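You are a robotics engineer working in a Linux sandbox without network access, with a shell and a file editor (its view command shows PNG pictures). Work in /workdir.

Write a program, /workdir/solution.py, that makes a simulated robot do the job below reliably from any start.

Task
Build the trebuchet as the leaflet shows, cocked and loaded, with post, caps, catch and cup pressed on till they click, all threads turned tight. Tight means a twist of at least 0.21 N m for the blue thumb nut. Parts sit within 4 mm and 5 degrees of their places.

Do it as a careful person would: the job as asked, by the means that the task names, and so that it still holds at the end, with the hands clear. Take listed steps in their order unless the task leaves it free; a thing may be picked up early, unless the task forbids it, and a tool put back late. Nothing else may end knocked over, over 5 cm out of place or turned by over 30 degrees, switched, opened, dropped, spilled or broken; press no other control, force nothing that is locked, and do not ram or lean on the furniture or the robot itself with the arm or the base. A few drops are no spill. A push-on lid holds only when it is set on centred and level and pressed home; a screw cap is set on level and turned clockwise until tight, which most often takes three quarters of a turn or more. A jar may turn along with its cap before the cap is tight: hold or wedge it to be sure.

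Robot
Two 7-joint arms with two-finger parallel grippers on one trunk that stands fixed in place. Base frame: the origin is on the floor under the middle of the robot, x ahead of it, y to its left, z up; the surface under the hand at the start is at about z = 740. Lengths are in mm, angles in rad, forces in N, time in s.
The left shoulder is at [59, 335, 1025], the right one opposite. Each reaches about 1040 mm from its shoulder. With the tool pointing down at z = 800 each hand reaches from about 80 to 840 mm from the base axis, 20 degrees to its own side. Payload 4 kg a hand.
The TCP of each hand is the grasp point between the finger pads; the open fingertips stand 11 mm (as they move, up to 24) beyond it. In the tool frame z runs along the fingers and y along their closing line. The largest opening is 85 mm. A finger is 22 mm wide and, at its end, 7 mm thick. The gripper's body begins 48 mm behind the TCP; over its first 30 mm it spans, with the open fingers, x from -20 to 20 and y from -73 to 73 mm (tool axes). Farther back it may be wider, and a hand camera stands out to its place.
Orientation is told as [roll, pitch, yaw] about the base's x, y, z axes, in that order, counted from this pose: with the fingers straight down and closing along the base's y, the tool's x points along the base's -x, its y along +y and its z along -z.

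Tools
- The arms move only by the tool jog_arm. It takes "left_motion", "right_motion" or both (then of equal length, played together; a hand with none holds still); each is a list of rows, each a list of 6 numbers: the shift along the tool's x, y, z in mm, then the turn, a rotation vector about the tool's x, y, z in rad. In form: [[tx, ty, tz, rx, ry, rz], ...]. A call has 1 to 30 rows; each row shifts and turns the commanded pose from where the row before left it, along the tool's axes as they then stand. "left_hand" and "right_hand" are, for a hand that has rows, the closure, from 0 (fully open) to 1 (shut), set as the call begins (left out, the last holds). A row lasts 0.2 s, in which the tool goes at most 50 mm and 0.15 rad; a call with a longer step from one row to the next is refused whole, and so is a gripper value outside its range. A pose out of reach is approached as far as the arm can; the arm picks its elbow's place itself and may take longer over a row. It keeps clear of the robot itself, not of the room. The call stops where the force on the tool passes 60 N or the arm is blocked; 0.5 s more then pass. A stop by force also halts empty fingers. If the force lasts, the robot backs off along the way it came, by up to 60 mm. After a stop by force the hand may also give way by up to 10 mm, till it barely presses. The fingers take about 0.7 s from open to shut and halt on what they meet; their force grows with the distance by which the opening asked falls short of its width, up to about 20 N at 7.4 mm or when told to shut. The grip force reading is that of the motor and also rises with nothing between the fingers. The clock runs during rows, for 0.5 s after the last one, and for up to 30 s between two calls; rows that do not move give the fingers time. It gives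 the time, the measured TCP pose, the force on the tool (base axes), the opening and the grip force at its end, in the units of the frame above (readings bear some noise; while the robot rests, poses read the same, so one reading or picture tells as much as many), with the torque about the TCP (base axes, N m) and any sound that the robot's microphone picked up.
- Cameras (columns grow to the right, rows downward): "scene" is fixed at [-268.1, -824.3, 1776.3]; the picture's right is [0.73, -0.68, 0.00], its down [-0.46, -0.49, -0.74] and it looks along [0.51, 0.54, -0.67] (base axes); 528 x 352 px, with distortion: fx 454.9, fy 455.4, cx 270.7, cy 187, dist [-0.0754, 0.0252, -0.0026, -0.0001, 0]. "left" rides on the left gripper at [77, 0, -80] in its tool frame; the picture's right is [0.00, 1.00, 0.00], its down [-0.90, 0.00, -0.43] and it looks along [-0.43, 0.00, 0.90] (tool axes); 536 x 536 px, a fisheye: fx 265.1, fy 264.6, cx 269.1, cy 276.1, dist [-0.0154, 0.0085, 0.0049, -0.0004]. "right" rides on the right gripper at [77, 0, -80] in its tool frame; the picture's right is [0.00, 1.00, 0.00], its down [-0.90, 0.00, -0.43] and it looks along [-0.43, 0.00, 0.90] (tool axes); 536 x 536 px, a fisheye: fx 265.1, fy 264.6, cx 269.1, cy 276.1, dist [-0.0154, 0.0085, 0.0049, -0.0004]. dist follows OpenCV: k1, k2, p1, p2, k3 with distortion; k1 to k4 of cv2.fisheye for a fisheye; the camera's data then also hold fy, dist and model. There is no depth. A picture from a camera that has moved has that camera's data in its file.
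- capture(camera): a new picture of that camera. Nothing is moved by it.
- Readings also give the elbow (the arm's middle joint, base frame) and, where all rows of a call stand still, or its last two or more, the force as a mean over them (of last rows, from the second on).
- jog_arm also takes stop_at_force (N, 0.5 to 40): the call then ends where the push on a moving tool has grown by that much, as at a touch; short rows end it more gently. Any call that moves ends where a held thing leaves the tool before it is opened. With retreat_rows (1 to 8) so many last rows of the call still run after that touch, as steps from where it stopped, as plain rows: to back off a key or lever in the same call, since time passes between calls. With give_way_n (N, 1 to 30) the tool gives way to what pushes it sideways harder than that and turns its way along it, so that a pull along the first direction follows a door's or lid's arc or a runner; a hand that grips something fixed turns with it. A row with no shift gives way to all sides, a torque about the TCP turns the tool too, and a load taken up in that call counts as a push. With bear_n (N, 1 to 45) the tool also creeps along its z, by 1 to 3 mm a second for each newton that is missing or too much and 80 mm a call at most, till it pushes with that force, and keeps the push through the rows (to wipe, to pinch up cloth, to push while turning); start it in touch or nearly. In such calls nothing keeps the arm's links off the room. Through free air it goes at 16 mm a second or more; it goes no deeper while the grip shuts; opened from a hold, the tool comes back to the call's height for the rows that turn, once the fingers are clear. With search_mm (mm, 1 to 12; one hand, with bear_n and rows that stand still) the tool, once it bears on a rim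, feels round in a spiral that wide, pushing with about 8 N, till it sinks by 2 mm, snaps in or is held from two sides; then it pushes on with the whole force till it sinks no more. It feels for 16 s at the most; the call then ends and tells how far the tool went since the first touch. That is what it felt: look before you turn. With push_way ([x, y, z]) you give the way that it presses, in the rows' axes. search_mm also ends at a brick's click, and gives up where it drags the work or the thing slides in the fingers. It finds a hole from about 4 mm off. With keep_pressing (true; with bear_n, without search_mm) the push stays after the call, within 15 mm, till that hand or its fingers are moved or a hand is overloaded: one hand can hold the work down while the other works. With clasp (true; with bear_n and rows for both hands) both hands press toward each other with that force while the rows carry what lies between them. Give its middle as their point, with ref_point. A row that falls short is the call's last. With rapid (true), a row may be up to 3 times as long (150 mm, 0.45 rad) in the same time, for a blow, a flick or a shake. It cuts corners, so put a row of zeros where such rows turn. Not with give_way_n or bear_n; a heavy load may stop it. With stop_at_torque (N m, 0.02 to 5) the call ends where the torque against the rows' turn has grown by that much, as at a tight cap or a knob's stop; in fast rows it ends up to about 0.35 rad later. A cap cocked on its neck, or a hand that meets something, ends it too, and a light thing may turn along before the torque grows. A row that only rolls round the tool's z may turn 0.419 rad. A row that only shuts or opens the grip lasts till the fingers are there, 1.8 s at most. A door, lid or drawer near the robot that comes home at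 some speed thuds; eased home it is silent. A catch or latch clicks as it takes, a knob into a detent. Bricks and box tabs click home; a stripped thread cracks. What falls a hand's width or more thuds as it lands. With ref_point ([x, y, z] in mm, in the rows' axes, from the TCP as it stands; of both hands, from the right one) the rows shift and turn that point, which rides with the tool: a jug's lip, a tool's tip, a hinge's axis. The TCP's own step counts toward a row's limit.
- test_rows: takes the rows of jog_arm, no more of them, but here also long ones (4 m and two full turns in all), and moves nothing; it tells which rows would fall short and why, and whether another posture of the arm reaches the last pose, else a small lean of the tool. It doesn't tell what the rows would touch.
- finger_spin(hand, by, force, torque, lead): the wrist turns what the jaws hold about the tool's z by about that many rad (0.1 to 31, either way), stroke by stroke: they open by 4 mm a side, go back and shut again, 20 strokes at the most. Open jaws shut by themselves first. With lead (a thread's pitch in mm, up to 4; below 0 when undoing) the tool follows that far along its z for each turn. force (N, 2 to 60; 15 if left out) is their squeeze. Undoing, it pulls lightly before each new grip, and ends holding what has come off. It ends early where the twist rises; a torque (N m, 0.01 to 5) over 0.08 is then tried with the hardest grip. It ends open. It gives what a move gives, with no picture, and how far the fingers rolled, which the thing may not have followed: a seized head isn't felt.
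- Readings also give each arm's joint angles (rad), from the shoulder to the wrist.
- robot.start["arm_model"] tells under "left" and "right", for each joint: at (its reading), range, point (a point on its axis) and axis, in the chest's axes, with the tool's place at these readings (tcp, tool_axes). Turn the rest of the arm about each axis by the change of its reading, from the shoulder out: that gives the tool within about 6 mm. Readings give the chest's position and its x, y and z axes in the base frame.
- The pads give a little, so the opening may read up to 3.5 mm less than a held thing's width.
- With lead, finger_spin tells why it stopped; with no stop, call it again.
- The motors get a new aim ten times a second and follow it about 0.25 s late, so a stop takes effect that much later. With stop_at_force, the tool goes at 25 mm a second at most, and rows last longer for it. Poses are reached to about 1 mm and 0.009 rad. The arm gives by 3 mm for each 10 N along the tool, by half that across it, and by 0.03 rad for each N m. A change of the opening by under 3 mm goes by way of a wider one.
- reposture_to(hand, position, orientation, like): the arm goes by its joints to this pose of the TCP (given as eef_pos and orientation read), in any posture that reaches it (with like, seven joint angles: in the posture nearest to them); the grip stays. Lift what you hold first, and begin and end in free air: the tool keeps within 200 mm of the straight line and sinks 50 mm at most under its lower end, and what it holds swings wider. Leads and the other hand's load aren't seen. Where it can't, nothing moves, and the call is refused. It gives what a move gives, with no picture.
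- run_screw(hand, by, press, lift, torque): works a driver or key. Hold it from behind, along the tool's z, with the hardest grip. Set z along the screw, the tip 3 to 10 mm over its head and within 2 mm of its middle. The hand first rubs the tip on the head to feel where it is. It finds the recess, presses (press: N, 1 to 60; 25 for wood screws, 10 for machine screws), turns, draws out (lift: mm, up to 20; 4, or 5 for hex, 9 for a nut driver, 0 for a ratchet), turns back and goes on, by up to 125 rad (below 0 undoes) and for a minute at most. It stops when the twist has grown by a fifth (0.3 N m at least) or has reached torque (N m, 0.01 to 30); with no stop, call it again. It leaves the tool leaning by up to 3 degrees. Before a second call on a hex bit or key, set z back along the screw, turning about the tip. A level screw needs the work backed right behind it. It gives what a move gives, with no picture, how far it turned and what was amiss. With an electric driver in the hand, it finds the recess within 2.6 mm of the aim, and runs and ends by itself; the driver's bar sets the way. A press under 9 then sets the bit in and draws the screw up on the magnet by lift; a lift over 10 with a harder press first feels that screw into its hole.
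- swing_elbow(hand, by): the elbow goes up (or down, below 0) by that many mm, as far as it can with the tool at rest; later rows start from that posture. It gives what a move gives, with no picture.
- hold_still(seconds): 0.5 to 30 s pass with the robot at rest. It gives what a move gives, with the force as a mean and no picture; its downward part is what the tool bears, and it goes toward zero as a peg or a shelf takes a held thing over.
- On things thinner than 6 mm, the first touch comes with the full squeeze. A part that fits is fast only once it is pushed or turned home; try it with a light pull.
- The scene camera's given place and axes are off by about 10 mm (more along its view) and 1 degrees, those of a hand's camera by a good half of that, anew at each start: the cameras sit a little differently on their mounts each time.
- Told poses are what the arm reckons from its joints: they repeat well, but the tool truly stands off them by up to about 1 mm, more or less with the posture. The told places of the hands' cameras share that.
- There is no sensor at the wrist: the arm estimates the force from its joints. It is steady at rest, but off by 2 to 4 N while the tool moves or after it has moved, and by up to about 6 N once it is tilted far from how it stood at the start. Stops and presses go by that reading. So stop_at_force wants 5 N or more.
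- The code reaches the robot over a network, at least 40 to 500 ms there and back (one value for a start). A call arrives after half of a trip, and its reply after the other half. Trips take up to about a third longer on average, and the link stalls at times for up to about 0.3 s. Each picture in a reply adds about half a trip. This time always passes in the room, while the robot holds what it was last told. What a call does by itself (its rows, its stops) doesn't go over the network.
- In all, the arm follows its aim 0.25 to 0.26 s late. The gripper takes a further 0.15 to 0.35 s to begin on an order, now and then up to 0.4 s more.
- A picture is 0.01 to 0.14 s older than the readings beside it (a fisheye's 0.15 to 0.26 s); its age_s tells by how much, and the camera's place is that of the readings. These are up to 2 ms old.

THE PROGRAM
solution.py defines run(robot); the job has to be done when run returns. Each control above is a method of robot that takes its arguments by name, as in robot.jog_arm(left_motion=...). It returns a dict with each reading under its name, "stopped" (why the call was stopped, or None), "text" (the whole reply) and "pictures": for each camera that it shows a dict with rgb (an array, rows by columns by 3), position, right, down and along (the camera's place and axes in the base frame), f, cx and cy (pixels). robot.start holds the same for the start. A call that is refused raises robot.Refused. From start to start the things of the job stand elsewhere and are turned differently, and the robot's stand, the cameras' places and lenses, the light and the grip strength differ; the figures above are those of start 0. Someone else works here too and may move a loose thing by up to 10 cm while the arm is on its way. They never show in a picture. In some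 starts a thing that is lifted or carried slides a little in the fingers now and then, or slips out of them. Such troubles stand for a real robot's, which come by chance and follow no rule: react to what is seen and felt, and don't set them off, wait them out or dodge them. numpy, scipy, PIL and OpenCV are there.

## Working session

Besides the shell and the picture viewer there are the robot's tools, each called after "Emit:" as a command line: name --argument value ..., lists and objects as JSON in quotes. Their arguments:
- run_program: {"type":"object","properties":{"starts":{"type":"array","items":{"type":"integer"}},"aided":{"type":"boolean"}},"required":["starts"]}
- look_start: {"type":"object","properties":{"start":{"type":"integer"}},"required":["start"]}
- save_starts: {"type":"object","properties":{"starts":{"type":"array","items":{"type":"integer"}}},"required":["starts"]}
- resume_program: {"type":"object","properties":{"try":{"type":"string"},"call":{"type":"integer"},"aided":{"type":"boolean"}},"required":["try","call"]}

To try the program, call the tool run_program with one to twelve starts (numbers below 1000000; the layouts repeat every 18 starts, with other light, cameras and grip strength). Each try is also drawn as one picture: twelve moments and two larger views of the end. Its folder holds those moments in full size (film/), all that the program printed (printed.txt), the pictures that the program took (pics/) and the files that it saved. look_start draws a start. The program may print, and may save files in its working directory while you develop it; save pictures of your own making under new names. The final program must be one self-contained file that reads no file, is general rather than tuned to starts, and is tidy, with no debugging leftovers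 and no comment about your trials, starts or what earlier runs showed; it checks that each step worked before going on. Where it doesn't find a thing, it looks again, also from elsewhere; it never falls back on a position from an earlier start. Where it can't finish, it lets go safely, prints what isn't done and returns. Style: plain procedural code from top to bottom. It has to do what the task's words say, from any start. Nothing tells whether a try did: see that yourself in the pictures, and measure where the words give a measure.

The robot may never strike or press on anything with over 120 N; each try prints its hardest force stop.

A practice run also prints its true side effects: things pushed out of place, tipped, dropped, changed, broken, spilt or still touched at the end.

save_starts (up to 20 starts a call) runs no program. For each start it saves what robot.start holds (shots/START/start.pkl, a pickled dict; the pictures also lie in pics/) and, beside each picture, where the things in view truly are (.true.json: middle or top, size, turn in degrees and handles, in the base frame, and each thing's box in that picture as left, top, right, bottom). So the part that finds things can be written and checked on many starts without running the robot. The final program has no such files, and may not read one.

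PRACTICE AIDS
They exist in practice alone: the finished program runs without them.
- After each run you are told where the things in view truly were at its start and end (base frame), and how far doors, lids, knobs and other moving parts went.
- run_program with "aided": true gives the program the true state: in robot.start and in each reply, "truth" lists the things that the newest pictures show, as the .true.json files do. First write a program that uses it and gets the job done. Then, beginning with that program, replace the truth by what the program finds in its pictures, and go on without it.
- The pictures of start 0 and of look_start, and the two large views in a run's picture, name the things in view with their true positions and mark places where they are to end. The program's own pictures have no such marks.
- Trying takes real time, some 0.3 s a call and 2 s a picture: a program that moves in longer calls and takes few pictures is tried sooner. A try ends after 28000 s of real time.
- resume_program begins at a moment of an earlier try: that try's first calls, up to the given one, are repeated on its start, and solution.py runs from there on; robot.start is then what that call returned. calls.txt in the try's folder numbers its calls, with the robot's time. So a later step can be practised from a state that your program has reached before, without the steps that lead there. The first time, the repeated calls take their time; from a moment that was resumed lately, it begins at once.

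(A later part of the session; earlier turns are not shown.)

```bash
cd /workdir; cat dev/p7_job.py
```

```text
# ---------------------------------------------------------------- looking round
# Stations for the camera: x and y from the base (y toward the hand's own side), z, and the hand's yaw in degrees.
OUTLOOKS = [(-60, 370, 1010, 30), (-70, 110, 990, 0), (-40, 90, 985, 90), (30, 340, 1020, 130), (-70, 150, 1000, 180)]
CLOSE_UPS = [(-20, 30, 830, 180), (20, 30, 830, 0)]
STOCK = ('base leaflet rack tower tower post arm rest ball cup catch cap cap tie tie nut block block disc disc disc '
         'ring').split()
WORK_AREA = (330, 580)
GOOD = 0.3


def first(job, kind):
    return next(t for t in job['things'] if t['kind'] == kind)


def unbuilt(job):
    return [t for t in job['things'] if not any(t is part for part in job['built'])]


def tour(job, hand, centre, stations):
    take_turn(job, hand)
    views, s = [], SIDE[hand]
    for x, y, z, yaw in stations:
        travel(job, hand, in_reach(hand, (centre[0] + x, centre[1] + s * y, z), s * np.radians(yaw)), above=20, width=85)
        views.append(look(job, hand))
    return views


def look_everywhere(job):
    return [view for hand in SIDE for view in tour(job, hand, first(job, 'base')['T'][:2, 3], OUTLOOKS)]


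def look_round(job, hand, centre, z):
    """Three views of a place from different sides, with the tool at that height."""
    for either in SIDE:
        rise(job, either, max(0, z - job['aim'][either][2, 3]))
    take_turn(job, hand)
    views, bearing = [], np.arctan2(centre[1] - 335 * SIDE[hand], centre[0] - 59)
    for winding in (0.7, 2.7, 4.7)[::1 if posture(hand, job['aim'][hand])[3] < 2.7 else -1]:
        travel(job, hand, in_reach(hand, (centre[0], centre[1], z), bearing + SIDE[hand] * winding), above=40, width=85)
        views.append(look(job, hand))
    return views


def search_table(job, thing, views):
    """Seeks a thing all over the work area, first where and how it is likeliest to be."""
    kind, centre, near = thing['kind'], first(job, 'base')['T'][:2, 3], dict(tower='rack', rest='arm').get(thing['kind'])
    near = first(job, near)['T'] if near else None
    T, quality = None, 0.0
    if kind == 'leaflet':
        T, quality = find(job, thing, views, centre + (300, 0), (120, 200))
    elif kind == 'tower' and near is not None:
        seeds = [near @ frame(rx(lean), (0, y, 10)) for y in (-35, 35) for lean in np.arange(-3, 4) * 0.05]
        T, quality = judge(job, thing, views, seeds, LEANING)
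    elif kind == 'rest' and near is not None:
        T, quality = find(job, thing, views, near[:2, 3], (110, 110))
    for tumbled in (False, True)[:1 + (kind in PINCHES)]:
        if quality < GOOD + 0.1 * tumbled and kind != 'rest':
            T, quality = max((T, quality), find(job, thing, views, centre, WORK_AREA, tumbled), key=merit)
    thing['T'] = T if quality > GOOD - 0.1 * (kind not in PINCHES) else None


def seek(job, thing, centre):
    """Looks for a thing that is not where it was: round the centre, then over the whole table."""
    thing['T'] = None
    views = look_round(job, nearer_hand(centre), centre, 950)
    T, quality = find(job, thing, views, centre, (150, 150), tumbled=True)
    if quality < 0.55:
        T, quality = max((T, quality), find(job, thing, views, centre, (150, 150), tumbled=True, props=PROPS), key=merit)
    if quality > GOOD + 0.1:
        thing['T'] = T
    else:
        search_table(job, thing, views + look_everywhere(job))


def spot_base(job, views, centre):
    """Learns how the table's colour looks to each camera, and gives the base's rough pose, or None."""
    for hand in SIDE:
        job['table'][hand] = table_colour(views[hand])
        for view in views[hand]:
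            view['table'] = job['table'][hand]
    T, quality = find(job, first(job, 'base'), views['left'] + views['right'], centre, (220, 300))
    return T if quality > 0.08 else None


def learn_mount(job, hand, views, seeds, least):
    """Learns from its views of the base how a hand's camera sits. Gives the edges' support, or 0 if under the least."""
    support, mount, T = max([calibrate(views, T) for T in seeds], key=lambda found: found[0])
    if support < least:
        return 0.0
    job['mount'][hand], first(job, 'base')['T'] = mount, T
    for view in views:
        view['cam'] = view['tool'] @ mount
    return support


def survey(job):
    """Finds the base, the cameras' places and all other things. It begins anew if the views of the base disagree."""
    base, centre, pictures = first(job, 'base'), np.array([550.0, 0]), job['robot'].start['pictures']
    T = spot_base(job, {hand: [make_view(pictures[hand], tool(job, hand), opening(job, hand), MOUNT)] for hand in SIDE}, centre)
    park(job, 'left')
    for _ in range(4):
        centre = centre if T is None else T[:2, 3]
        views = {hand: tour(job, hand, centre, OUTLOOKS) for hand in SIDE}
        for thing in job['things']:
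            thing['T'] = None
        T = spot_base(job, views, centre)
        support = {hand: T is not None and learn_mount(job, hand, views[hand], [T, T @ frame(HALF)], 0.45) for hand in SIDE}
        if not all(support.values()):
            continue
        for thing in job['things'][1:]:
            search_table(job, thing, views['left'] + views['right'])
        job['hull'] = cv2.convexHull(np.array([middle(t)[:2] for t in others_than(job, None)], np.float32))
        if all(learn_mount(job, hand, views[hand] + tour(job, hand, base['T'][:2, 3], CLOSE_UPS), [base['T']],
                           support[hand] - 0.1) for hand in ('right', 'left')):
            return True
    return False


def base_in_view(job, view, T=None):
    """Whether the view shows the base at T or where it was. If so its pose is renewed, with all that is built on it."""
    base, form = first(job, 'base'), SHAPES['base']
    T = base['T'] if T is None else T
    blockers = solids_of([t for t in unbuilt(job) if t is not base and t['T'] is not None])
    blockers += placed(solids_of(job['built']), T @ inv(base['T']))
    T = fit([view], form, T, (3, 3, 0.3, 5e-4, 5e-4, 0.02), blockers)[0]
    if min(sharpness(view, form, T, blockers, T[:3, i]) for i in (0, 1)) < 0.48:
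        return False
    change = frame(rz(np.arctan2(T[1, 0], T[0, 0])), (T[0, 3], T[1, 3], TABLE)) @ inv(base['T'])
    for thing in [base] + job['built']:
        thing['T'] = change @ thing['T']
    return True


def seek_base(job, hand):
    """Finds the base anew, in case it has been moved."""
    base = first(job, 'base')
    views = look_round(job, hand, base['T'][:2, 3], max([900] + [middle(part)[2] + 130 for part in job['built']]))
    T, _ = find(dict(job, things=unbuilt(job)), base, views, base['T'][:2, 3], (140, 140))
    if T is not None:
        T = T if T[:2, 0] @ base['T'][:2, 0] > 0 else T @ frame(HALF)
        any(base_in_view(job, view, T) for view in views)


# ---------------------------------------------------------------- taking a part
BACK = shift(z=-60)


def aimed(job, hand, T):
    """What to ask for so that the tool, which stands a little off its aim, comes to T."""
    now, aim = tool(job, hand), job['aim'][hand]
    return frame(aim[:3, :3] @ now[:3, :3].T @ T[:3, :3], T[:3, 3] + (aim - now)[:3, 3])


def arrived(job, hand):
    miss = inv(job['aim'][hand]) @ tool(job, hand)
    return length(miss[:3, 3]) < 5 and length(rotvec(miss[:3, :3])) < 0.04


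def holds(job, hand, width):
    return abs(opening(job, hand) - width + 0.5) < min(4.0, 0.45 * width)


def let_go(job, hand, width):
    set_opening(job, hand, width)
    move(job, hand, job['aim'][hand] @ shift(z=-15), 5)
    move(job, hand, job['aim'][hand] @ shift(z=-45), 15)
    job['held'] = None


def back_off(job, hand, tried):
    """Withdraws from a tool pose that didn't work, and notes it."""
    job['failed'][hand].append(tried)
    job['aim'][hand] = tool(job, hand)
    move(job, hand, job['aim'][hand] @ shift(z=-40), 12)
    return False


def take(job, part, plan):
    """Takes a part up as planned. False if it is not in the hand, and has to be planned for anew."""
    hand, grip, width, kind = plan['hand'], plan['reach'], plan['width'], part['kind']
    sigma = LEANING if kind in ('tower', 'arm') or 0.03 < tilt(kind, part['T']) < 1.5 else FLAT
    part['T'] = plan['start']
    take_turn(job, hand)
    if not (travel(job, hand, part['T'] @ grip @ BACK, above=8, width=width + TO_TAKE) and arrived(job, hand)):
        back_off(job, hand, part['T'] @ grip)
        park(job, hand)
        return False
    views = [look(job, hand)]
    T, quality = judge(job, part, views, [part['T']], sigma)
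    if quality < 0.45:
        T, quality = max((T, quality + 0.05), find(job, part, views, middle(part), (110, 110)), key=merit)
    if quality < GOOD + 0.05:
        job['failed'][hand].append(part['T'] @ grip)
        seek(job, part, middle(part))
        return False
    blockers = solids_of(others_than(job, part))
    if kind == 'cap':
        T = roll_of_cap(views[0], T, blockers)
    change, part['T'] = inv(part['T'] @ grip) @ T @ grip, T
    if length(change[:3, 3]) > 6 or length(rotvec(change[:3, :3])) > 0.12:
        return False

    target = aimed(job, hand, part['T'] @ grip)
    move(job, hand, target @ BACK, 12)
    move(job, hand, target, 5, stop_at_force=8)
    if length((tool(job, hand) - part['T'] @ grip)[:3, 3]) > 3.5:
        return back_off(job, hand, part['T'] @ grip)
    views.append(look(job, hand))
    T, _ = fit(views, SHAPES[kind], part['T'], sigma, blockers, (4, 2.5, 1.5, 1.5))
    if likeness(views[1:], kind, T, blockers, fit(views[1:], SHAPES[kind], T, sigma, blockers, (1.5,))[1]) < 0.2:
        return back_off(job, hand, part['T'] @ grip)
    part['T'] = T
    if abs((inv(tool(job, hand)) @ T @ grip)[1, 3]) > 1.2:
        move(job, hand, aimed(job, hand, T @ grip), 2, stop_at_force=8)
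    set_opening(job, hand, 0)
    command(job, 'hold_still', seconds=0.5)

    off, closing = inv(grip) @ inv(T) @ tool(job, hand), tool(job, hand)[:3, 1]
    part['grip'] = plan['grip'] @ frame(ry(rotvec(off[:3, :3])[1]), off[:3, 3] * (1, 0, 1))
    job['held'] = plan
    if holds(job, hand, width):
        move(job, hand, shift(*20 * unit(UP - closing * closing[2])) @ job['aim'][hand], 2.5)
    if not holds(job, hand, width):
        job['failed'][hand].append(T @ grip)
        part['slips'] += 1
        let_go(job, hand, width + TO_TAKE)
    return job['held'] is not None


def see_in_hand(job, part, view):
    """The grip on a held part, which may have slid or swung between the pads. None if it is not seen there."""
    form, here = SHAPES[part['kind']], view['tool']
    down, axes, T = -unit(UP - here[:3, 1] * here[2, 1]), here @ shift(z=15), here @ inv(part['grip'])
    blockers = solids_of(others_than(job, part))

    def attempt(T):
        return fit([view], form, T, (0.3, 0.6, 0.5, 0.02, 0.006, 0.02), blockers, (4, 2.5, 1.5, 1.5), axes)

    skin = apply(inv(part['grip']), form['skin'])
    slides = np.arange(-10, min(25, tip_reach(job['held']['width']) - skin[np.abs(skin[:, 0]) < 11, 2].min()), 0.5)
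    scores = [sharpness(view, form, shift(*d * down) @ T, blockers, down) - max(0.005 * d, -0.015 * d) for d in slides]
    T, support = attempt(shift(*slides[np.argmax(scores)] * down) @ T)
    for _ in range(8):
        near = [frame(R(s * a / form['radius'])) for s in (-1, 1) for R, a in ((ry, 2), (ry, 5), (rx, 2))]
        near += [shift(s * 2) for s in (-1, 1)] + [shift(z=s * 2) for s in (-1, 1)]
        better = max([attempt(axes @ D @ inv(axes) @ T) for D in near], key=merit)
        if better[1] < support + (0.03 if support < 0.55 else 0.12):
            break
        T, support = better
    part['T'] = T
    return inv(T) @ here if support > 0.42 or likeness([view], part['kind'], T, blockers, support) > 0.15 else None


# ---------------------------------------------------------------- putting a part in its place
# The leaflet's steps: the part, its place on the base, and the number of the step whose part it sits on.
STEPS = [
    ('block', shift(146.3, 0, 15.2), None), ('block', shift(-146.3, 0, 15.2), None),
    ('tower', shift(-50, 35, 15.2), None), ('tower', shift(-50, -35, 15.2), None),
    ('tie', frame(rz(np.pi / 2), (-101.2, 0, 45)), None), ('tie', frame(rz(np.pi / 2), (1.2, 0, 45)), None),
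    ('post', shift(95, 0, 15.2), None),
    ('arm', shift(15, 0, 160.3), None),
    ('catch', shift(95, 0, 160), 6), ('cap', shift(-50, 35, 165), 2), ('cap', shift(-50, -35, 165), 3),
    ('disc', shift(-115, 0, 172.7), 7), ('disc', shift(-115, 0, 181.7), 7), ('disc', shift(-115, 0, 190.7), 7),
    ('nut', shift(-115, 0, 207.2), 7),
    ('cup', shift(150.3, 0, 169.3), 7),
    ('ball', shift(150.3, 0, 188), 15)]
CLICKS = ('post', 'catch', 'cap', 'cup')
NUT_HOME = ('nut', shift(-115, 0, 199.8), 7)


def seat_in_view(job, view, step):
    """Where a step's part belongs, going by the base and by what it sits on as this view shows that."""
    _, place, on = step
    base = first(job, 'base')['T']
    seat = base @ place
    if on is None:
        return seat
    under, start = job['built'][on], base @ STEPS[on][1]
    form = SHAPES[under['kind']]
    near = length(apply(start, form['pts']) - seat[:3, 3]) < 50
    form = dict(form, pts=form['pts'][near], tan=form['tan'][near],
                rods=[rod for rod in form['rods'] if length(apply(start, rod[0]) - seat[:3, 3]) < 50])
    T, support = fit([view], form, start, (1.5, 1.5, 0.02, 1e-4, 1e-4, 1e-4), solids_of(others_than(job, under)),
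                     (4, 2.5, 1.5, 1.5))
    return shift(*(T - start)[:3, 3]) @ seat if support > 0.3 else seat


def line_up(job, part, plan, step, height):
    """Brings the held part to that height right over its goal. Gives the tool's pose with the part at the goal.

    Gives None if the part is lost or hangs too crooked, or if the base is not where it was."""
    hand = plan['hand']
    alike = step and inv(first(job, 'base')['T'] @ step[1]) @ plan['goal']
    for _ in range(3):
        view = look(job, hand)
        grip = see_in_hand(job, part, view) if holds(job, hand, plan['width']) else None
        if grip is None:
            return None
        if step:
            if not base_in_view(job, view) or length(rotvec((inv(grip) @ plan['grip'])[:3, :3])) > 0.3:
                return None
            plan['goal'] = seat_in_view(job, view, step) @ alike
        target = aimed(job, hand, plan['goal'] @ grip)
        way = (shift(z=height) @ target - job['aim'][hand])[:3, 3]
        move(job, hand, shift(z=height + max(0, -way[2] - 25)) @ target, 8)
        if length(way[:2]) < 5 and way[2] > -40:
            break
    return plan['goal'] @ grip


def press(job, hand, force, **options):
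    job['aim'][hand] = tool(job, hand)
    play(job, hand, [job['aim'][hand]] * 4, bear_n=force, push_way=(-job['aim'][hand][2, :3]).tolist(), **options)


def press_in(job, hand, seated, rim, clicks, feel_round):
    """Presses a part that has touched down on toward the tool pose seated, and gives the height that is left.

    From the height rim upward the part has not entered its place; it is then not pressed hard."""
    def high():
        return (tool(job, hand) - seated)[2, 3]

    def home():
        return 'snap' in job['heard'] if clicks else high() < 1.5

    if not home():
        press(job, hand, 8)
    if feel_round and not home() and high() > rim:
        press(job, hand, 8, search_mm=3)
    if clicks and not home():
        press(job, hand, 13)
    if clicks and not home() and high() < rim:
        press(job, hand, 17)
    return high()


def put(job, part, plan, step=None):
    """Carries the held part to its goal, lowers it and lets it go. False if it doesn't get there."""
    hand, width, skin = plan['hand'], plan['width'], SHAPES[part['kind']]['skin']
    entry = max(0, -headroom(terrain(job, part), np.c_[skin, np.zeros(len(skin))], plan['goal'])[1])
    if not (travel(job, hand, shift(z=entry + 24) @ plan['goal'] @ part['grip'], part=part) and arrived(job, hand)):
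        return False
    job['heard'] = ''
    for tries in range(4):
        seated = line_up(job, part, plan, step, entry + 12)
        if seated is None:
            return False
        slid = max(0, (seated - plan['goal'] @ part['grip'])[2, 3])
        move(job, hand, shift(z=-slid - 2) @ aimed(job, hand, seated), 2.5, stop_at_force=6)
        if not holds(job, hand, width):
            return False
        high = press_in(job, hand, seated, max(2.5, entry - 3 - slid), step and part['kind'] in CLICKS, step and tries > 0)
        if 'snap' in job['heard'] or high < 2.5 or high + slid < (entry - 3) / (1 if tries else 3):
            part['T'] = shift(z=max(high, 0)) @ plan['goal']
            let_go(job, hand, width + TO_LEAVE)
            return True
        rise(job, hand, max(entry + 16 - high, 6), 4)
    return False


def set_down(job):
    """Lowers what a hand still holds till it touches something, and lets it go there."""
    if job['held']:
        hand, width = job['held']['hand'], job['held']['width']
        if holds(job, hand, width):
            move(job, hand, shift(z=TABLE - job['aim'][hand][2, 3]) @ job['aim'][hand], 5, stop_at_force=6)
        let_go(job, hand, width + TO_LEAVE)


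def push_home(job, hand, part):
    """Presses a part down with the shut fingertips till it clicks."""
    take_turn(job, hand)
    job['heard'] = ''
    top = apply(part['T'], (0, 0, np.ptp(SHAPES[part['kind']]['skin'][:, 2])))
    travel(job, hand, in_reach(hand, top + 6 * UP, lean_and_yaw(hand, job['aim'][hand])[1]) @ shift(z=-tip_reach(0)), width=0)
    for force in (10, 20, 30):
        if 'snap' not in job['heard']:
            press(job, hand, force)
    rise(job, hand, 60, 12)


def perches(kind, seat):
    """Poses in which a part may have stuck on the way into its seat: too high, or aslant."""
    skin = SHAPES[kind]['skin']
    slants = [seat @ frame(R(a)) for R in (rx, ry) for a in (-0.25, -0.12, 0.12, 0.25)]
    return ([shift(z=z) @ seat for z in (0, 5, 10, 17)]
            + [shift(z=apply(seat, skin)[:, 2].min() - apply(T, skin)[:, 2].min()) @ T for T in slants])


def in_place(kind, T, seat):
    off = apply(T, SHAPES[kind]['middle']) - apply(seat, SHAPES[kind]['middle'])
    return off[2] < 2.5 and length(off[:2]) < 4


def is_seated(job, hand, part, step, felt):
    """Looks whether a part that has been let go sits in its place; unless it was felt to, also from another side.

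    If it doesn't, its pose is what the views show, or None."""
    kind, views = part['kind'], [look(job, hand)]
    base_in_view(job, views[0])
    seat = max(seat_in_view(job, views[0], step) @ ALIKE[kind], key=lambda T: np.trace(T[:3, :3].T @ part['T'][:3, :3]))
    T, quality = judge(job, part, views, [seat], SEATED)
    if not (felt and quality > GOOD and in_place(kind, T, seat)):
        winding, yaw = posture(hand, job['aim'][hand])[3], lean_and_yaw(hand, job['aim'][hand])[1]
        yaw += SIDE[hand] * np.sign(2.7 - winding) * 1.4
        travel(job, hand, in_reach(hand, seat[:3, 3] + SHAPES[kind]['middle'] + 60 * UP, yaw), above=20, width=85)
        views.append(look(job, hand))
        T, quality = judge(job, part, views, [seat], SEATED)
        T, quality = max((T, quality + 0.05), judge(job, part, views, [part['T']] + perches(kind, seat), FREE), key=merit)
        if quality < GOOD + 0.12 * (not felt):
            part['T'] = None
            return False
        if not (in_place(kind, T, seat) and (felt or tilt(kind, T) < 0.15)):
            part['T'] = T
            return False
    part['T'] = first(job, 'base')['T'] @ step[1]
    return True


def tighten(job, nut):
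    """Turns the nut down the stud till it is tight. The twist pushes the arm aside, so the fingers then centre it."""
    width = PINCHES['nut'][0][2]
    hand = nearer_hand(middle(nut))
    take_turn(job, hand)
    for _ in range(3):
        base = first(job, 'base')['T']
        target = min([upright(nut['T'][:3, 3] + (tip_reach(width) + 2.5) * UP, np.arctan2(base[1, 0], base[0, 0]) + yaw)
                      for yaw in (0, np.pi)], key=lambda T: abs(posture(hand, T)[3] - 2.7))
        travel(job, hand, target @ shift(z=-35), above=8, width=width + TO_TAKE)
        if not base_in_view(job, look(job, hand)):
            seek_base(job, hand)
            continue
        target[:2, 3] = (first(job, 'base')['T'] @ NUT_HOME[1])[:2, 3]
        move(job, hand, aimed(job, hand, target), 5, stop_at_force=8)
        turned, rises = 0.0, 0
        while rises < 2 and turned < 60:
            reply = command(job, 'finger_spin', hand=hand, by=3.0 if rises else 20.0, force=60 if rises else 20, lead=1.25,
                            torque=0.29 if rises else 0.25)
            turned += reply['fingers rolled'] + 0.3
            rises = rises + 1 if 'rose' in str(reply['stopped']) else 0
        job['aim'][hand] = tool(job, hand)
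        sunk = shift(z=(job['aim'][hand] - target)[2, 3])
        nut['T'] = sunk @ nut['T']
        move(job, hand, sunk @ target, 5)
        move(job, hand, aimed(job, hand, sunk @ target), 5)
        set_opening(job, hand, 0)
        let_go(job, hand, width + TO_TAKE)
        if is_seated(job, hand, nut, NUT_HOME, 30 < turned < 45) and rises == 2:
            return True
        if nut['T'] is None:
            break
    return False


# ---------------------------------------------------------------- the job
def next_move(job, step):
    """The loose part that is easiest to bring to the step's place, or None, and the plan for it unless it is there."""
    kind, seat = step[0], first(job, 'base')['T'] @ step[1]
    loose = [t for t in unbuilt(job) if t['kind'] == kind]
    if all(t['T'] is None for t in loose):
        search_table(job, loose[0], look_everywhere(job))
    loose = [t for t in loose if t['T'] is not None]
    for part in loose:
        if in_place(kind, part['T'], seat) and turn_between(kind, part['T'], seat) < 0.15:
            return part, None
    return min([(t, plan_for(job, t, seat)) for t in loose], key=lambda pair: pair[1]['cost'], default=(None, None))


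def mount_part(job, part, plan, step):
    """Brings the held part to where the plan says, or else back. True if it then sits in the step's place."""
    hand, start, clicks = plan['hand'], part['T'], part['kind'] in CLICKS
    down = put(job, part, plan, step if plan['final'] else None)
    if not down and holds(job, hand, plan['width']):
        job['failed'][hand].append(plan['goal'] @ plan['grip'])
        if put(job, part, dict(plan, goal=start)):
            seek_base(job, hand)
            return False
    if down and not plan['final']:
        part['detours'] += 1
        return False
    centre = tool(job, hand)[:3, 3]
    set_down(job)
    if down or plan['final'] and length((centre - plan['goal'][:3, 3])[:2]) < 60:
        part['T'] = part['T'] if down else plan['goal']
        felt = 'snap' in job['heard'] if clicks else down and (part['T'] - plan['goal'])[2, 3] < 3.5
        seated = is_seated(job, hand, part, step, felt)
        if clicks and not felt and (down or seated) and part['T'] is not None and tilt(part['kind'], part['T']) < 0.15:
            push_home(job, hand, part)
            seated = is_seated(job, hand, part, step, 'snap' in job['heard'])
        if seated or part['T'] is not None:
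            return seated
    seek(job, part, centre)
    return False


def build(job, step):
    """Does one step of the leaflet. False if it can't be done."""
    misses = 0
    for _ in range(14):
        part, plan = next_move(job, step)
        if part is None:
            return False
        if plan and not (plan['hand'] and take(job, part, plan)):
            misses += 1
            if part['T'] is not None and (misses % 3 == 0 or not plan['hand']):
                seek(job, part, middle(part))
        elif not plan or mount_part(job, part, plan, step):
            if not plan and part['kind'] in CLICKS:
                push_home(job, nearer_hand(middle(part)), part)
            job['built'].append(part)
            return part['kind'] != 'nut' or tighten(job, part)
    return False


def run(robot):
    job = dict(robot=robot, reply=robot.start, heard='', held=None, built=[], table={}, mount=dict(left=MOUNT, right=MOUNT),
               failed=dict(left=[], right=[]), things=[dict(kind=kind, T=None, detours=0, slips=0) for kind in STOCK])
    job['aim'] = {hand: tool(job, hand) for hand in SIDE}
    done = 0
    try:
        if survey(job):
            while done < len(STEPS) and build(job, STEPS[done]):
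                done += 1
    except robot.Refused as refusal:
        print('The robot refused a call:', refusal)
    with suppress(robot.Refused):
        set_down(job)
        for hand in SIDE:
            park(job, hand)
    print('Not done: ' + ', '.join(step[0] for step in STEPS[done:]) if done < len(STEPS) else 'The trebuchet is built.')
```

```bash
cd /workdir; cat dev/p1_geo.py dev/p2_shapes.py
```

```text
"""Builds the trebuchet of the leaflet, one hand at a time, from what the two hand cameras show.

Lengths are in mm and angles in rad. A pose is a 4 x 4 matrix; a thing's origin is the middle of its underside.
"""
from contextlib import suppress
from functools import cache

import cv2
import numpy as np
from scipy.spatial.transform import Rotation


# ---------------------------------------------------------------- geometry
def turn(vec):
    return cv2.Rodrigues(np.array(vec, float))[0]


def rx(a):
    return turn([a, 0, 0])


def ry(a):
    return turn([0, a, 0])


def rz(a):
    return turn([0, 0, a])


def frame(R=np.eye(3), p=(0, 0, 0)):
    T = np.eye(4)
    T[:3, :3], T[:3, 3] = R, p
    return T


def shift(x=0.0, y=0.0, z=0.0):
    return frame(p=(x, y, z))


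def inv(T):
    return frame(T[:3, :3].T, -T[:3, :3].T @ T[:3, 3])


def apply(T, pts):
    return np.asarray(pts, float) @ T[:3, :3].T + T[:3, 3]


def length(v):
    return np.linalg.norm(v, axis=-1)


def unit(v):
    v = np.asarray(v, float)
    return v / (length(v)[..., None] + 1e-12)


def wrap(a):
    return (a + np.pi) % (2 * np.pi) - np.pi


def rotvec(R):
    return Rotation.from_matrix(R).as_rotvec()


def nudge(T, d):
    """T turned by d[3:] about its own origin and shifted by d[:3], both in the outer axes."""
    return frame(turn(d[3:]) @ T[:3, :3], T[:3, 3] + d[:3])


def grid(*axes):
    return np.stack(np.meshgrid(*axes, indexing='ij'), -1)


# ---------------------------------------------------------------- shapes
# A shape has points along its edges, rods and balls whose outline depends on the view, and solids (boxes or upright
# cylinders) that hide and collide. Its core points lie inside the solids and its skin points on them. It is sought
# by its colour up to the height top.
XZ = frame(rx(np.pi / 2))
YZ = frame(np.array([[0, 0, 1.0], [1, 0, 0], [0, 1, 0]]))
SLOPE = frame(ry(-1.055), (0, 0, 4))


def box(lo, hi, T=np.eye(4)):
    lo, hi = np.array(lo, float), np.array(hi, float)
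    return T @ shift(*(lo + hi) / 2), np.abs(hi - lo) / 2, False


def slab(hx, hy, z0, z1, x=0.0, y=0.0):
    return box((x - hx, y - hy, z0), (x + hx, y + hy, z1))


def drum(r, z0, z1, x=0.0, T=np.eye(4)):
    return box((x - r, -r, z0), (x + r, r, z1), T)[:2] + (True,)


def placed(solids, T):
    return [(T @ S, half, is_round) for S, half, is_round in solids]


def solid_points(solids, gap, inset=None):
    """Points on the solids, or with an inset, in them."""
    out = []
    for S, half, is_round in solids:
        half = half if inset is None else np.maximum(half - inset, 1e-3)
        counts = np.ceil(2 * half / gap - 0.01).astype(int) + 1
        p = grid(*[np.linspace(-1, 1, n) if n > 1 else [0.0] for n in counts]).reshape(-1, 3)
        if inset is None:
            p = p[np.abs(p).max(1) == 1]
        if is_round:
            p[:, :2] *= (np.abs(p[:, :2]).max(1) / (length(p[:, :2]) + 1e-9))[:, None]
        out.append(apply(S, p * half))
    return np.vstack(out)


def depth_in(pts, solids):
    """How deep each point lies in the solids (below 0: how far outside)."""
    best = np.full(len(pts), -np.inf)
    for S, half, is_round in solids:
        p = np.abs((pts - S[:3, 3]) @ S[:3, :3])
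        if is_round:
            p[:, :2] = length(p[:, :2])[:, None]
        best = np.maximum(best, (half - p).min(1))
    return best


def shape(lines, solids, rods=(), gap=1.5, top=np.inf):
    pts, tan = [np.zeros((0, 3))], [np.zeros((0, 3))]
    for line in lines:
        for a, b in zip(line[:-1], line[1:]):
            n = max(1, int(length(b - a) / gap + 0.13))
            pts.append(a + np.outer((np.arange(n) + 0.5) / n, b - a))
            tan.append(np.tile(unit(b - a), (n, 1)))
    skin = solid_points(solids, 1.4)
    core = solid_points(solids, 2.5 * gap, 2.5)
    core = np.random.default_rng(0).permutation(core[core[:, 2] < top])[:120]
    return dict(pts=np.vstack(pts), tan=np.vstack(tan), rods=list(rods), solids=solids, skin=skin, core=core, top=top,
                middle=(skin.min(0) + skin.max(0)) / 2, radius=length(np.ptp(skin, axis=0)) / 2)


def loop(poly, z, T=np.eye(4)):
    return apply(T, [(x, y, z) for x, y in list(poly) + [poly[0]]])


def oblong(hx, hy, x=0.0, y=0.0):
    return [(x - hx, y - hy), (x + hx, y - hy), (x + hx, y + hy), (x - hx, y + hy)]


def circle(r, x=0.0):
    n = max(12, int(r * 4))
    r = r / np.cos(np.pi / n)
    return [(x + r * np.cos(a), r * np.sin(a)) for a in np.arange(n) * 2 * np.pi / n]


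def mirrored(half):
    return half + [(-x, z) for x, z in half[::-1]]


def prism(poly, z0, z1, T=np.eye(4)):
    return [loop(poly, z0, T), loop(poly, z1, T)] + [apply(T, [(x, y, z0), (x, y, z1)]) for x, y in poly]


def slabs_shape(slabs, gap, top=np.inf):
    lines = [line for hx, hy, z0, z1, x, y in slabs for line in prism(oblong(hx, hy, x, y), z0, z1)]
    return shape(lines, [slab(*s) for s in slabs], gap=gap, top=top)


def tower_shape():
    def leg(z):
        return 33.9 - 27.1 * (z - 30) / 101

    lines = prism(mirrored([(59.5, 0), (59.5, 26), (56.5, 29), (leg(29) + 5, 29), (leg(131.4) + 5, 131.4), (13.9, 131.4),
                            (13.9, 160), (5.4, 160), (4.4, 158), (4.4, 146)]), -4.1, 4.1, XZ)
    for z0, z1 in ((29, 75), (84, 131.4)):
        lines += [loop(mirrored([(leg(z0) - 5, z0), (leg(z1) - 5, z1)]), y, XZ) for y in (-4.1, 4.1)]
    solids = [slab(59.5, 4.1, 0, 29), slab(13.9, 4.1, 131.4, 146), slab(18, 4.1, 75, 84)]
    for s in (-1, 1):
        solids += [slab(4.6, 4.1, 146, 160, s * 9.3), drum(2.6, 29, 48, s * 51.2),
                   box((-4.8, -4.1, 0), (4.8, 4.1, 106), frame(ry(-s * 0.262), (s * 33.9, 0, 30)))]
        lines.append(loop(circle(1.8, s * 51.2), 48))
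    return shape(lines, solids, [((s * 51.2, 0, 29), (s * 51.2, 0, 46), 2.55) for s in (-1, 1)], gap=2.0)


def post_shape():
    lines = prism(mirrored([(8, 0), (8, 131.4), (15.5, 131.4), (15.5, 154.5), (10.2, 154.5), (9.2, 152.5), (9.2, 145)]),
                  -8, 8, YZ)
    return shape(lines, [slab(8, 8, 0, 131.4), slab(8, 15.5, 131.4, 145)]
                 + [slab(8, 2.9, 145, 154.5, 0, y) for y in (-12.6, 12.6)])


def arm_shape():
    axle = shift(-65, 0, 4.6) @ XZ
    lines = [np.array([(-140.3, y, z), (140.3, y, z)]) for y in (-8.1, 8.1) for z in (0, 9.2)]
    lines += [np.array([(x, -8.1, 4.6), (x, 8.1, 4.6)]) for x in (-144.3, 144.3)]
    lines += [loop(circle(r, x), z) for r, x, z in
              ((13.65, -130, 12.3), (3.5, -130, 55), (4, -130, 12.3), (3, 135.3, 18.4), (3.7, 135.3, 9.2))]
    lines += [loop(circle(r), s * y, axle) for r, y in ((3.7, 46.8), (4.8, 28.7)) for s in (-1, 1)]
    solids = [slab(143.3, 8.1, 0, 9.2), drum(3.7, -46.8, 46.8, 0, axle), drum(4.8, -28.7, 28.7, 0, axle),
              drum(13.65, 9.2, 12.3, -130), drum(4, 9.2, 54.5, -130), drum(3.7, 9.2, 17.4, 135.3)]
    rods = [((-130, 0, 12.3), (-130, 0, 54), 4), ((135.3, 0, 9.2), (135.3, 0, 17.4), 3.7)]
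    rods += [((-65, s * y0, 4.6), (-65, s * y1, 4.6), r) for s in (-1, 1)
             for y0, y1, r in ((8.1, 28.7, 4.8), (28.7, 46.8, 3.7))]
    return shape(lines, solids, rods, gap=2.0)


def saddle_lines(hx, hy, notch, notch_top, top, T):
    """Edges of a hollow cover with a notch in its two broad sides."""
    poly = mirrored([(notch, notch_top), (notch, 0), (hx, 0), (hx, top)])
    return [loop(poly, y, T) for y in (-hy, hy)] + [apply(T, [(x, z, -hy), (x, z, hy)]) for x in (-hx, hx) for z in (0, top)]


def round_shape(r, h, hole):
    return shape([loop(circle(q), z) for q in (r, hole) for z in (0, h)], [drum(r, 0, h)], [((0, 0, 0), (0, 0, h), r)])


SHAPES = dict(
    base=slabs_shape([(169.7, 64.7, 3, 15.3, 0, 0), (12.3, 12.3, 15.3, 37, 95, 0)]
                     + [(64.3, 8.2, 15.3, 39.2, -50, y) for y in (-35, 35)]
                     + [(18.7, 29.5, 15.3, 24.3, x, 0) for x in (-146.3, 146.3)], 4.0, 15),
    rack=slabs_shape([(89.7, 70, 0, 10, 15, 0), (15, 15, 10, 30, 88, 0)]
                     + [(63.5, 11, 10, 26, 0, y) for y in (-35, 35)], 4.0, 10),
    rest=slabs_shape([(6, 25, 0, 12, x, 0) for x in (-100, 100)] + [(94, 6, 0, 3, 0, 0)], 2.0),
    block=slabs_shape([(14.7, 24.7, 0, 29.7, 0, 0)], 1.5),
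    tower=tower_shape(),
    tie=shape(prism(oblong(43.8, 6.85), 0, 9.2) + [loop(circle(3.6, x), z) for x in (-35, 35) for z in (0, 9.2)],
              [slab(43.8, 6.85, 0, 9.2)]),
    post=post_shape(),
    arm=arm_shape(),
    catch=shape(saddle_lines(18.7, 11.25, 10.2, 11, 14.7, YZ) + prism(oblong(2.6, 11.6), 14.7, 28.6),
                [slab(11.25, 18.7, 0, 14.7), slab(2.6, 11.6, 14.7, 28.6)]),
    cap=shape(saddle_lines(17.2, 7.1, 6, 10.9, 14.8, XZ), [slab(17.2, 7.1, 0, 14.8)]),
    disc=round_shape(19.5, 9, 5.1),
    nut=round_shape(14.55, 14.3, 4.2),
    cup=shape([loop(circle(r), z) for r, z in ((24.3, 28.5), (20.8, 28.5), (24.3, 11))],
              [drum(24.3, 11, 28.5), drum(15, 0, 11)], [((0, 0, 11), (0, 0, 28.5), 24.3)]),
    ball=shape([], [drum(r, 26 - z, 26 + z) for r, z in ((25.2, 5), (23, 11), (19, 17), (13, 22), (3, 25.8))],
               [((0, 0, 26), (0, 0, 26), 25.8)]),
    ring=shape([loop(circle(r), 4) for r in (20, 12)], [drum(20, 0, 8)]),
    leaflet=shape([apply(SLOPE, [(150, -210, 0), (0, -210, 0), (0, 210, 0), (150, 210, 0)])],
                  [box((0, -210, -8), (330, 210, 0), SLOPE)], gap=6.0, top=62),
)


def symmetries(kind, *turns):
    """All the ways of turning a thing about its middle that these turns give, each leaving it as it was."""
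    group = [np.eye(3)]
    for R in group:
        group += [R @ S for S in turns if all(np.abs(R @ S - Q).max() > 0.01 for Q in group)]
    middle = np.array([0, 0, SHAPES[kind]['middle'][2]])
    return np.array([frame(R, middle - R @ middle) for R in group])


HALF, ROUND, FLIP = rz(np.pi), rz(np.pi / 12), rx(np.pi)
ALIKE = {kind: symmetries(kind, *turns) for kind, turns in dict(
    base=[], rack=[], rest=[HALF], leaflet=[], arm=[], tower=[HALF], post=[HALF], catch=[HALF], cap=[HALF], tie=[HALF, FLIP],
    block=[HALF, ry(np.pi / 2)], disc=[ROUND, FLIP], nut=[ROUND, FLIP], ring=[ROUND], cup=[ROUND], ball=[ROUND]).items()}
```

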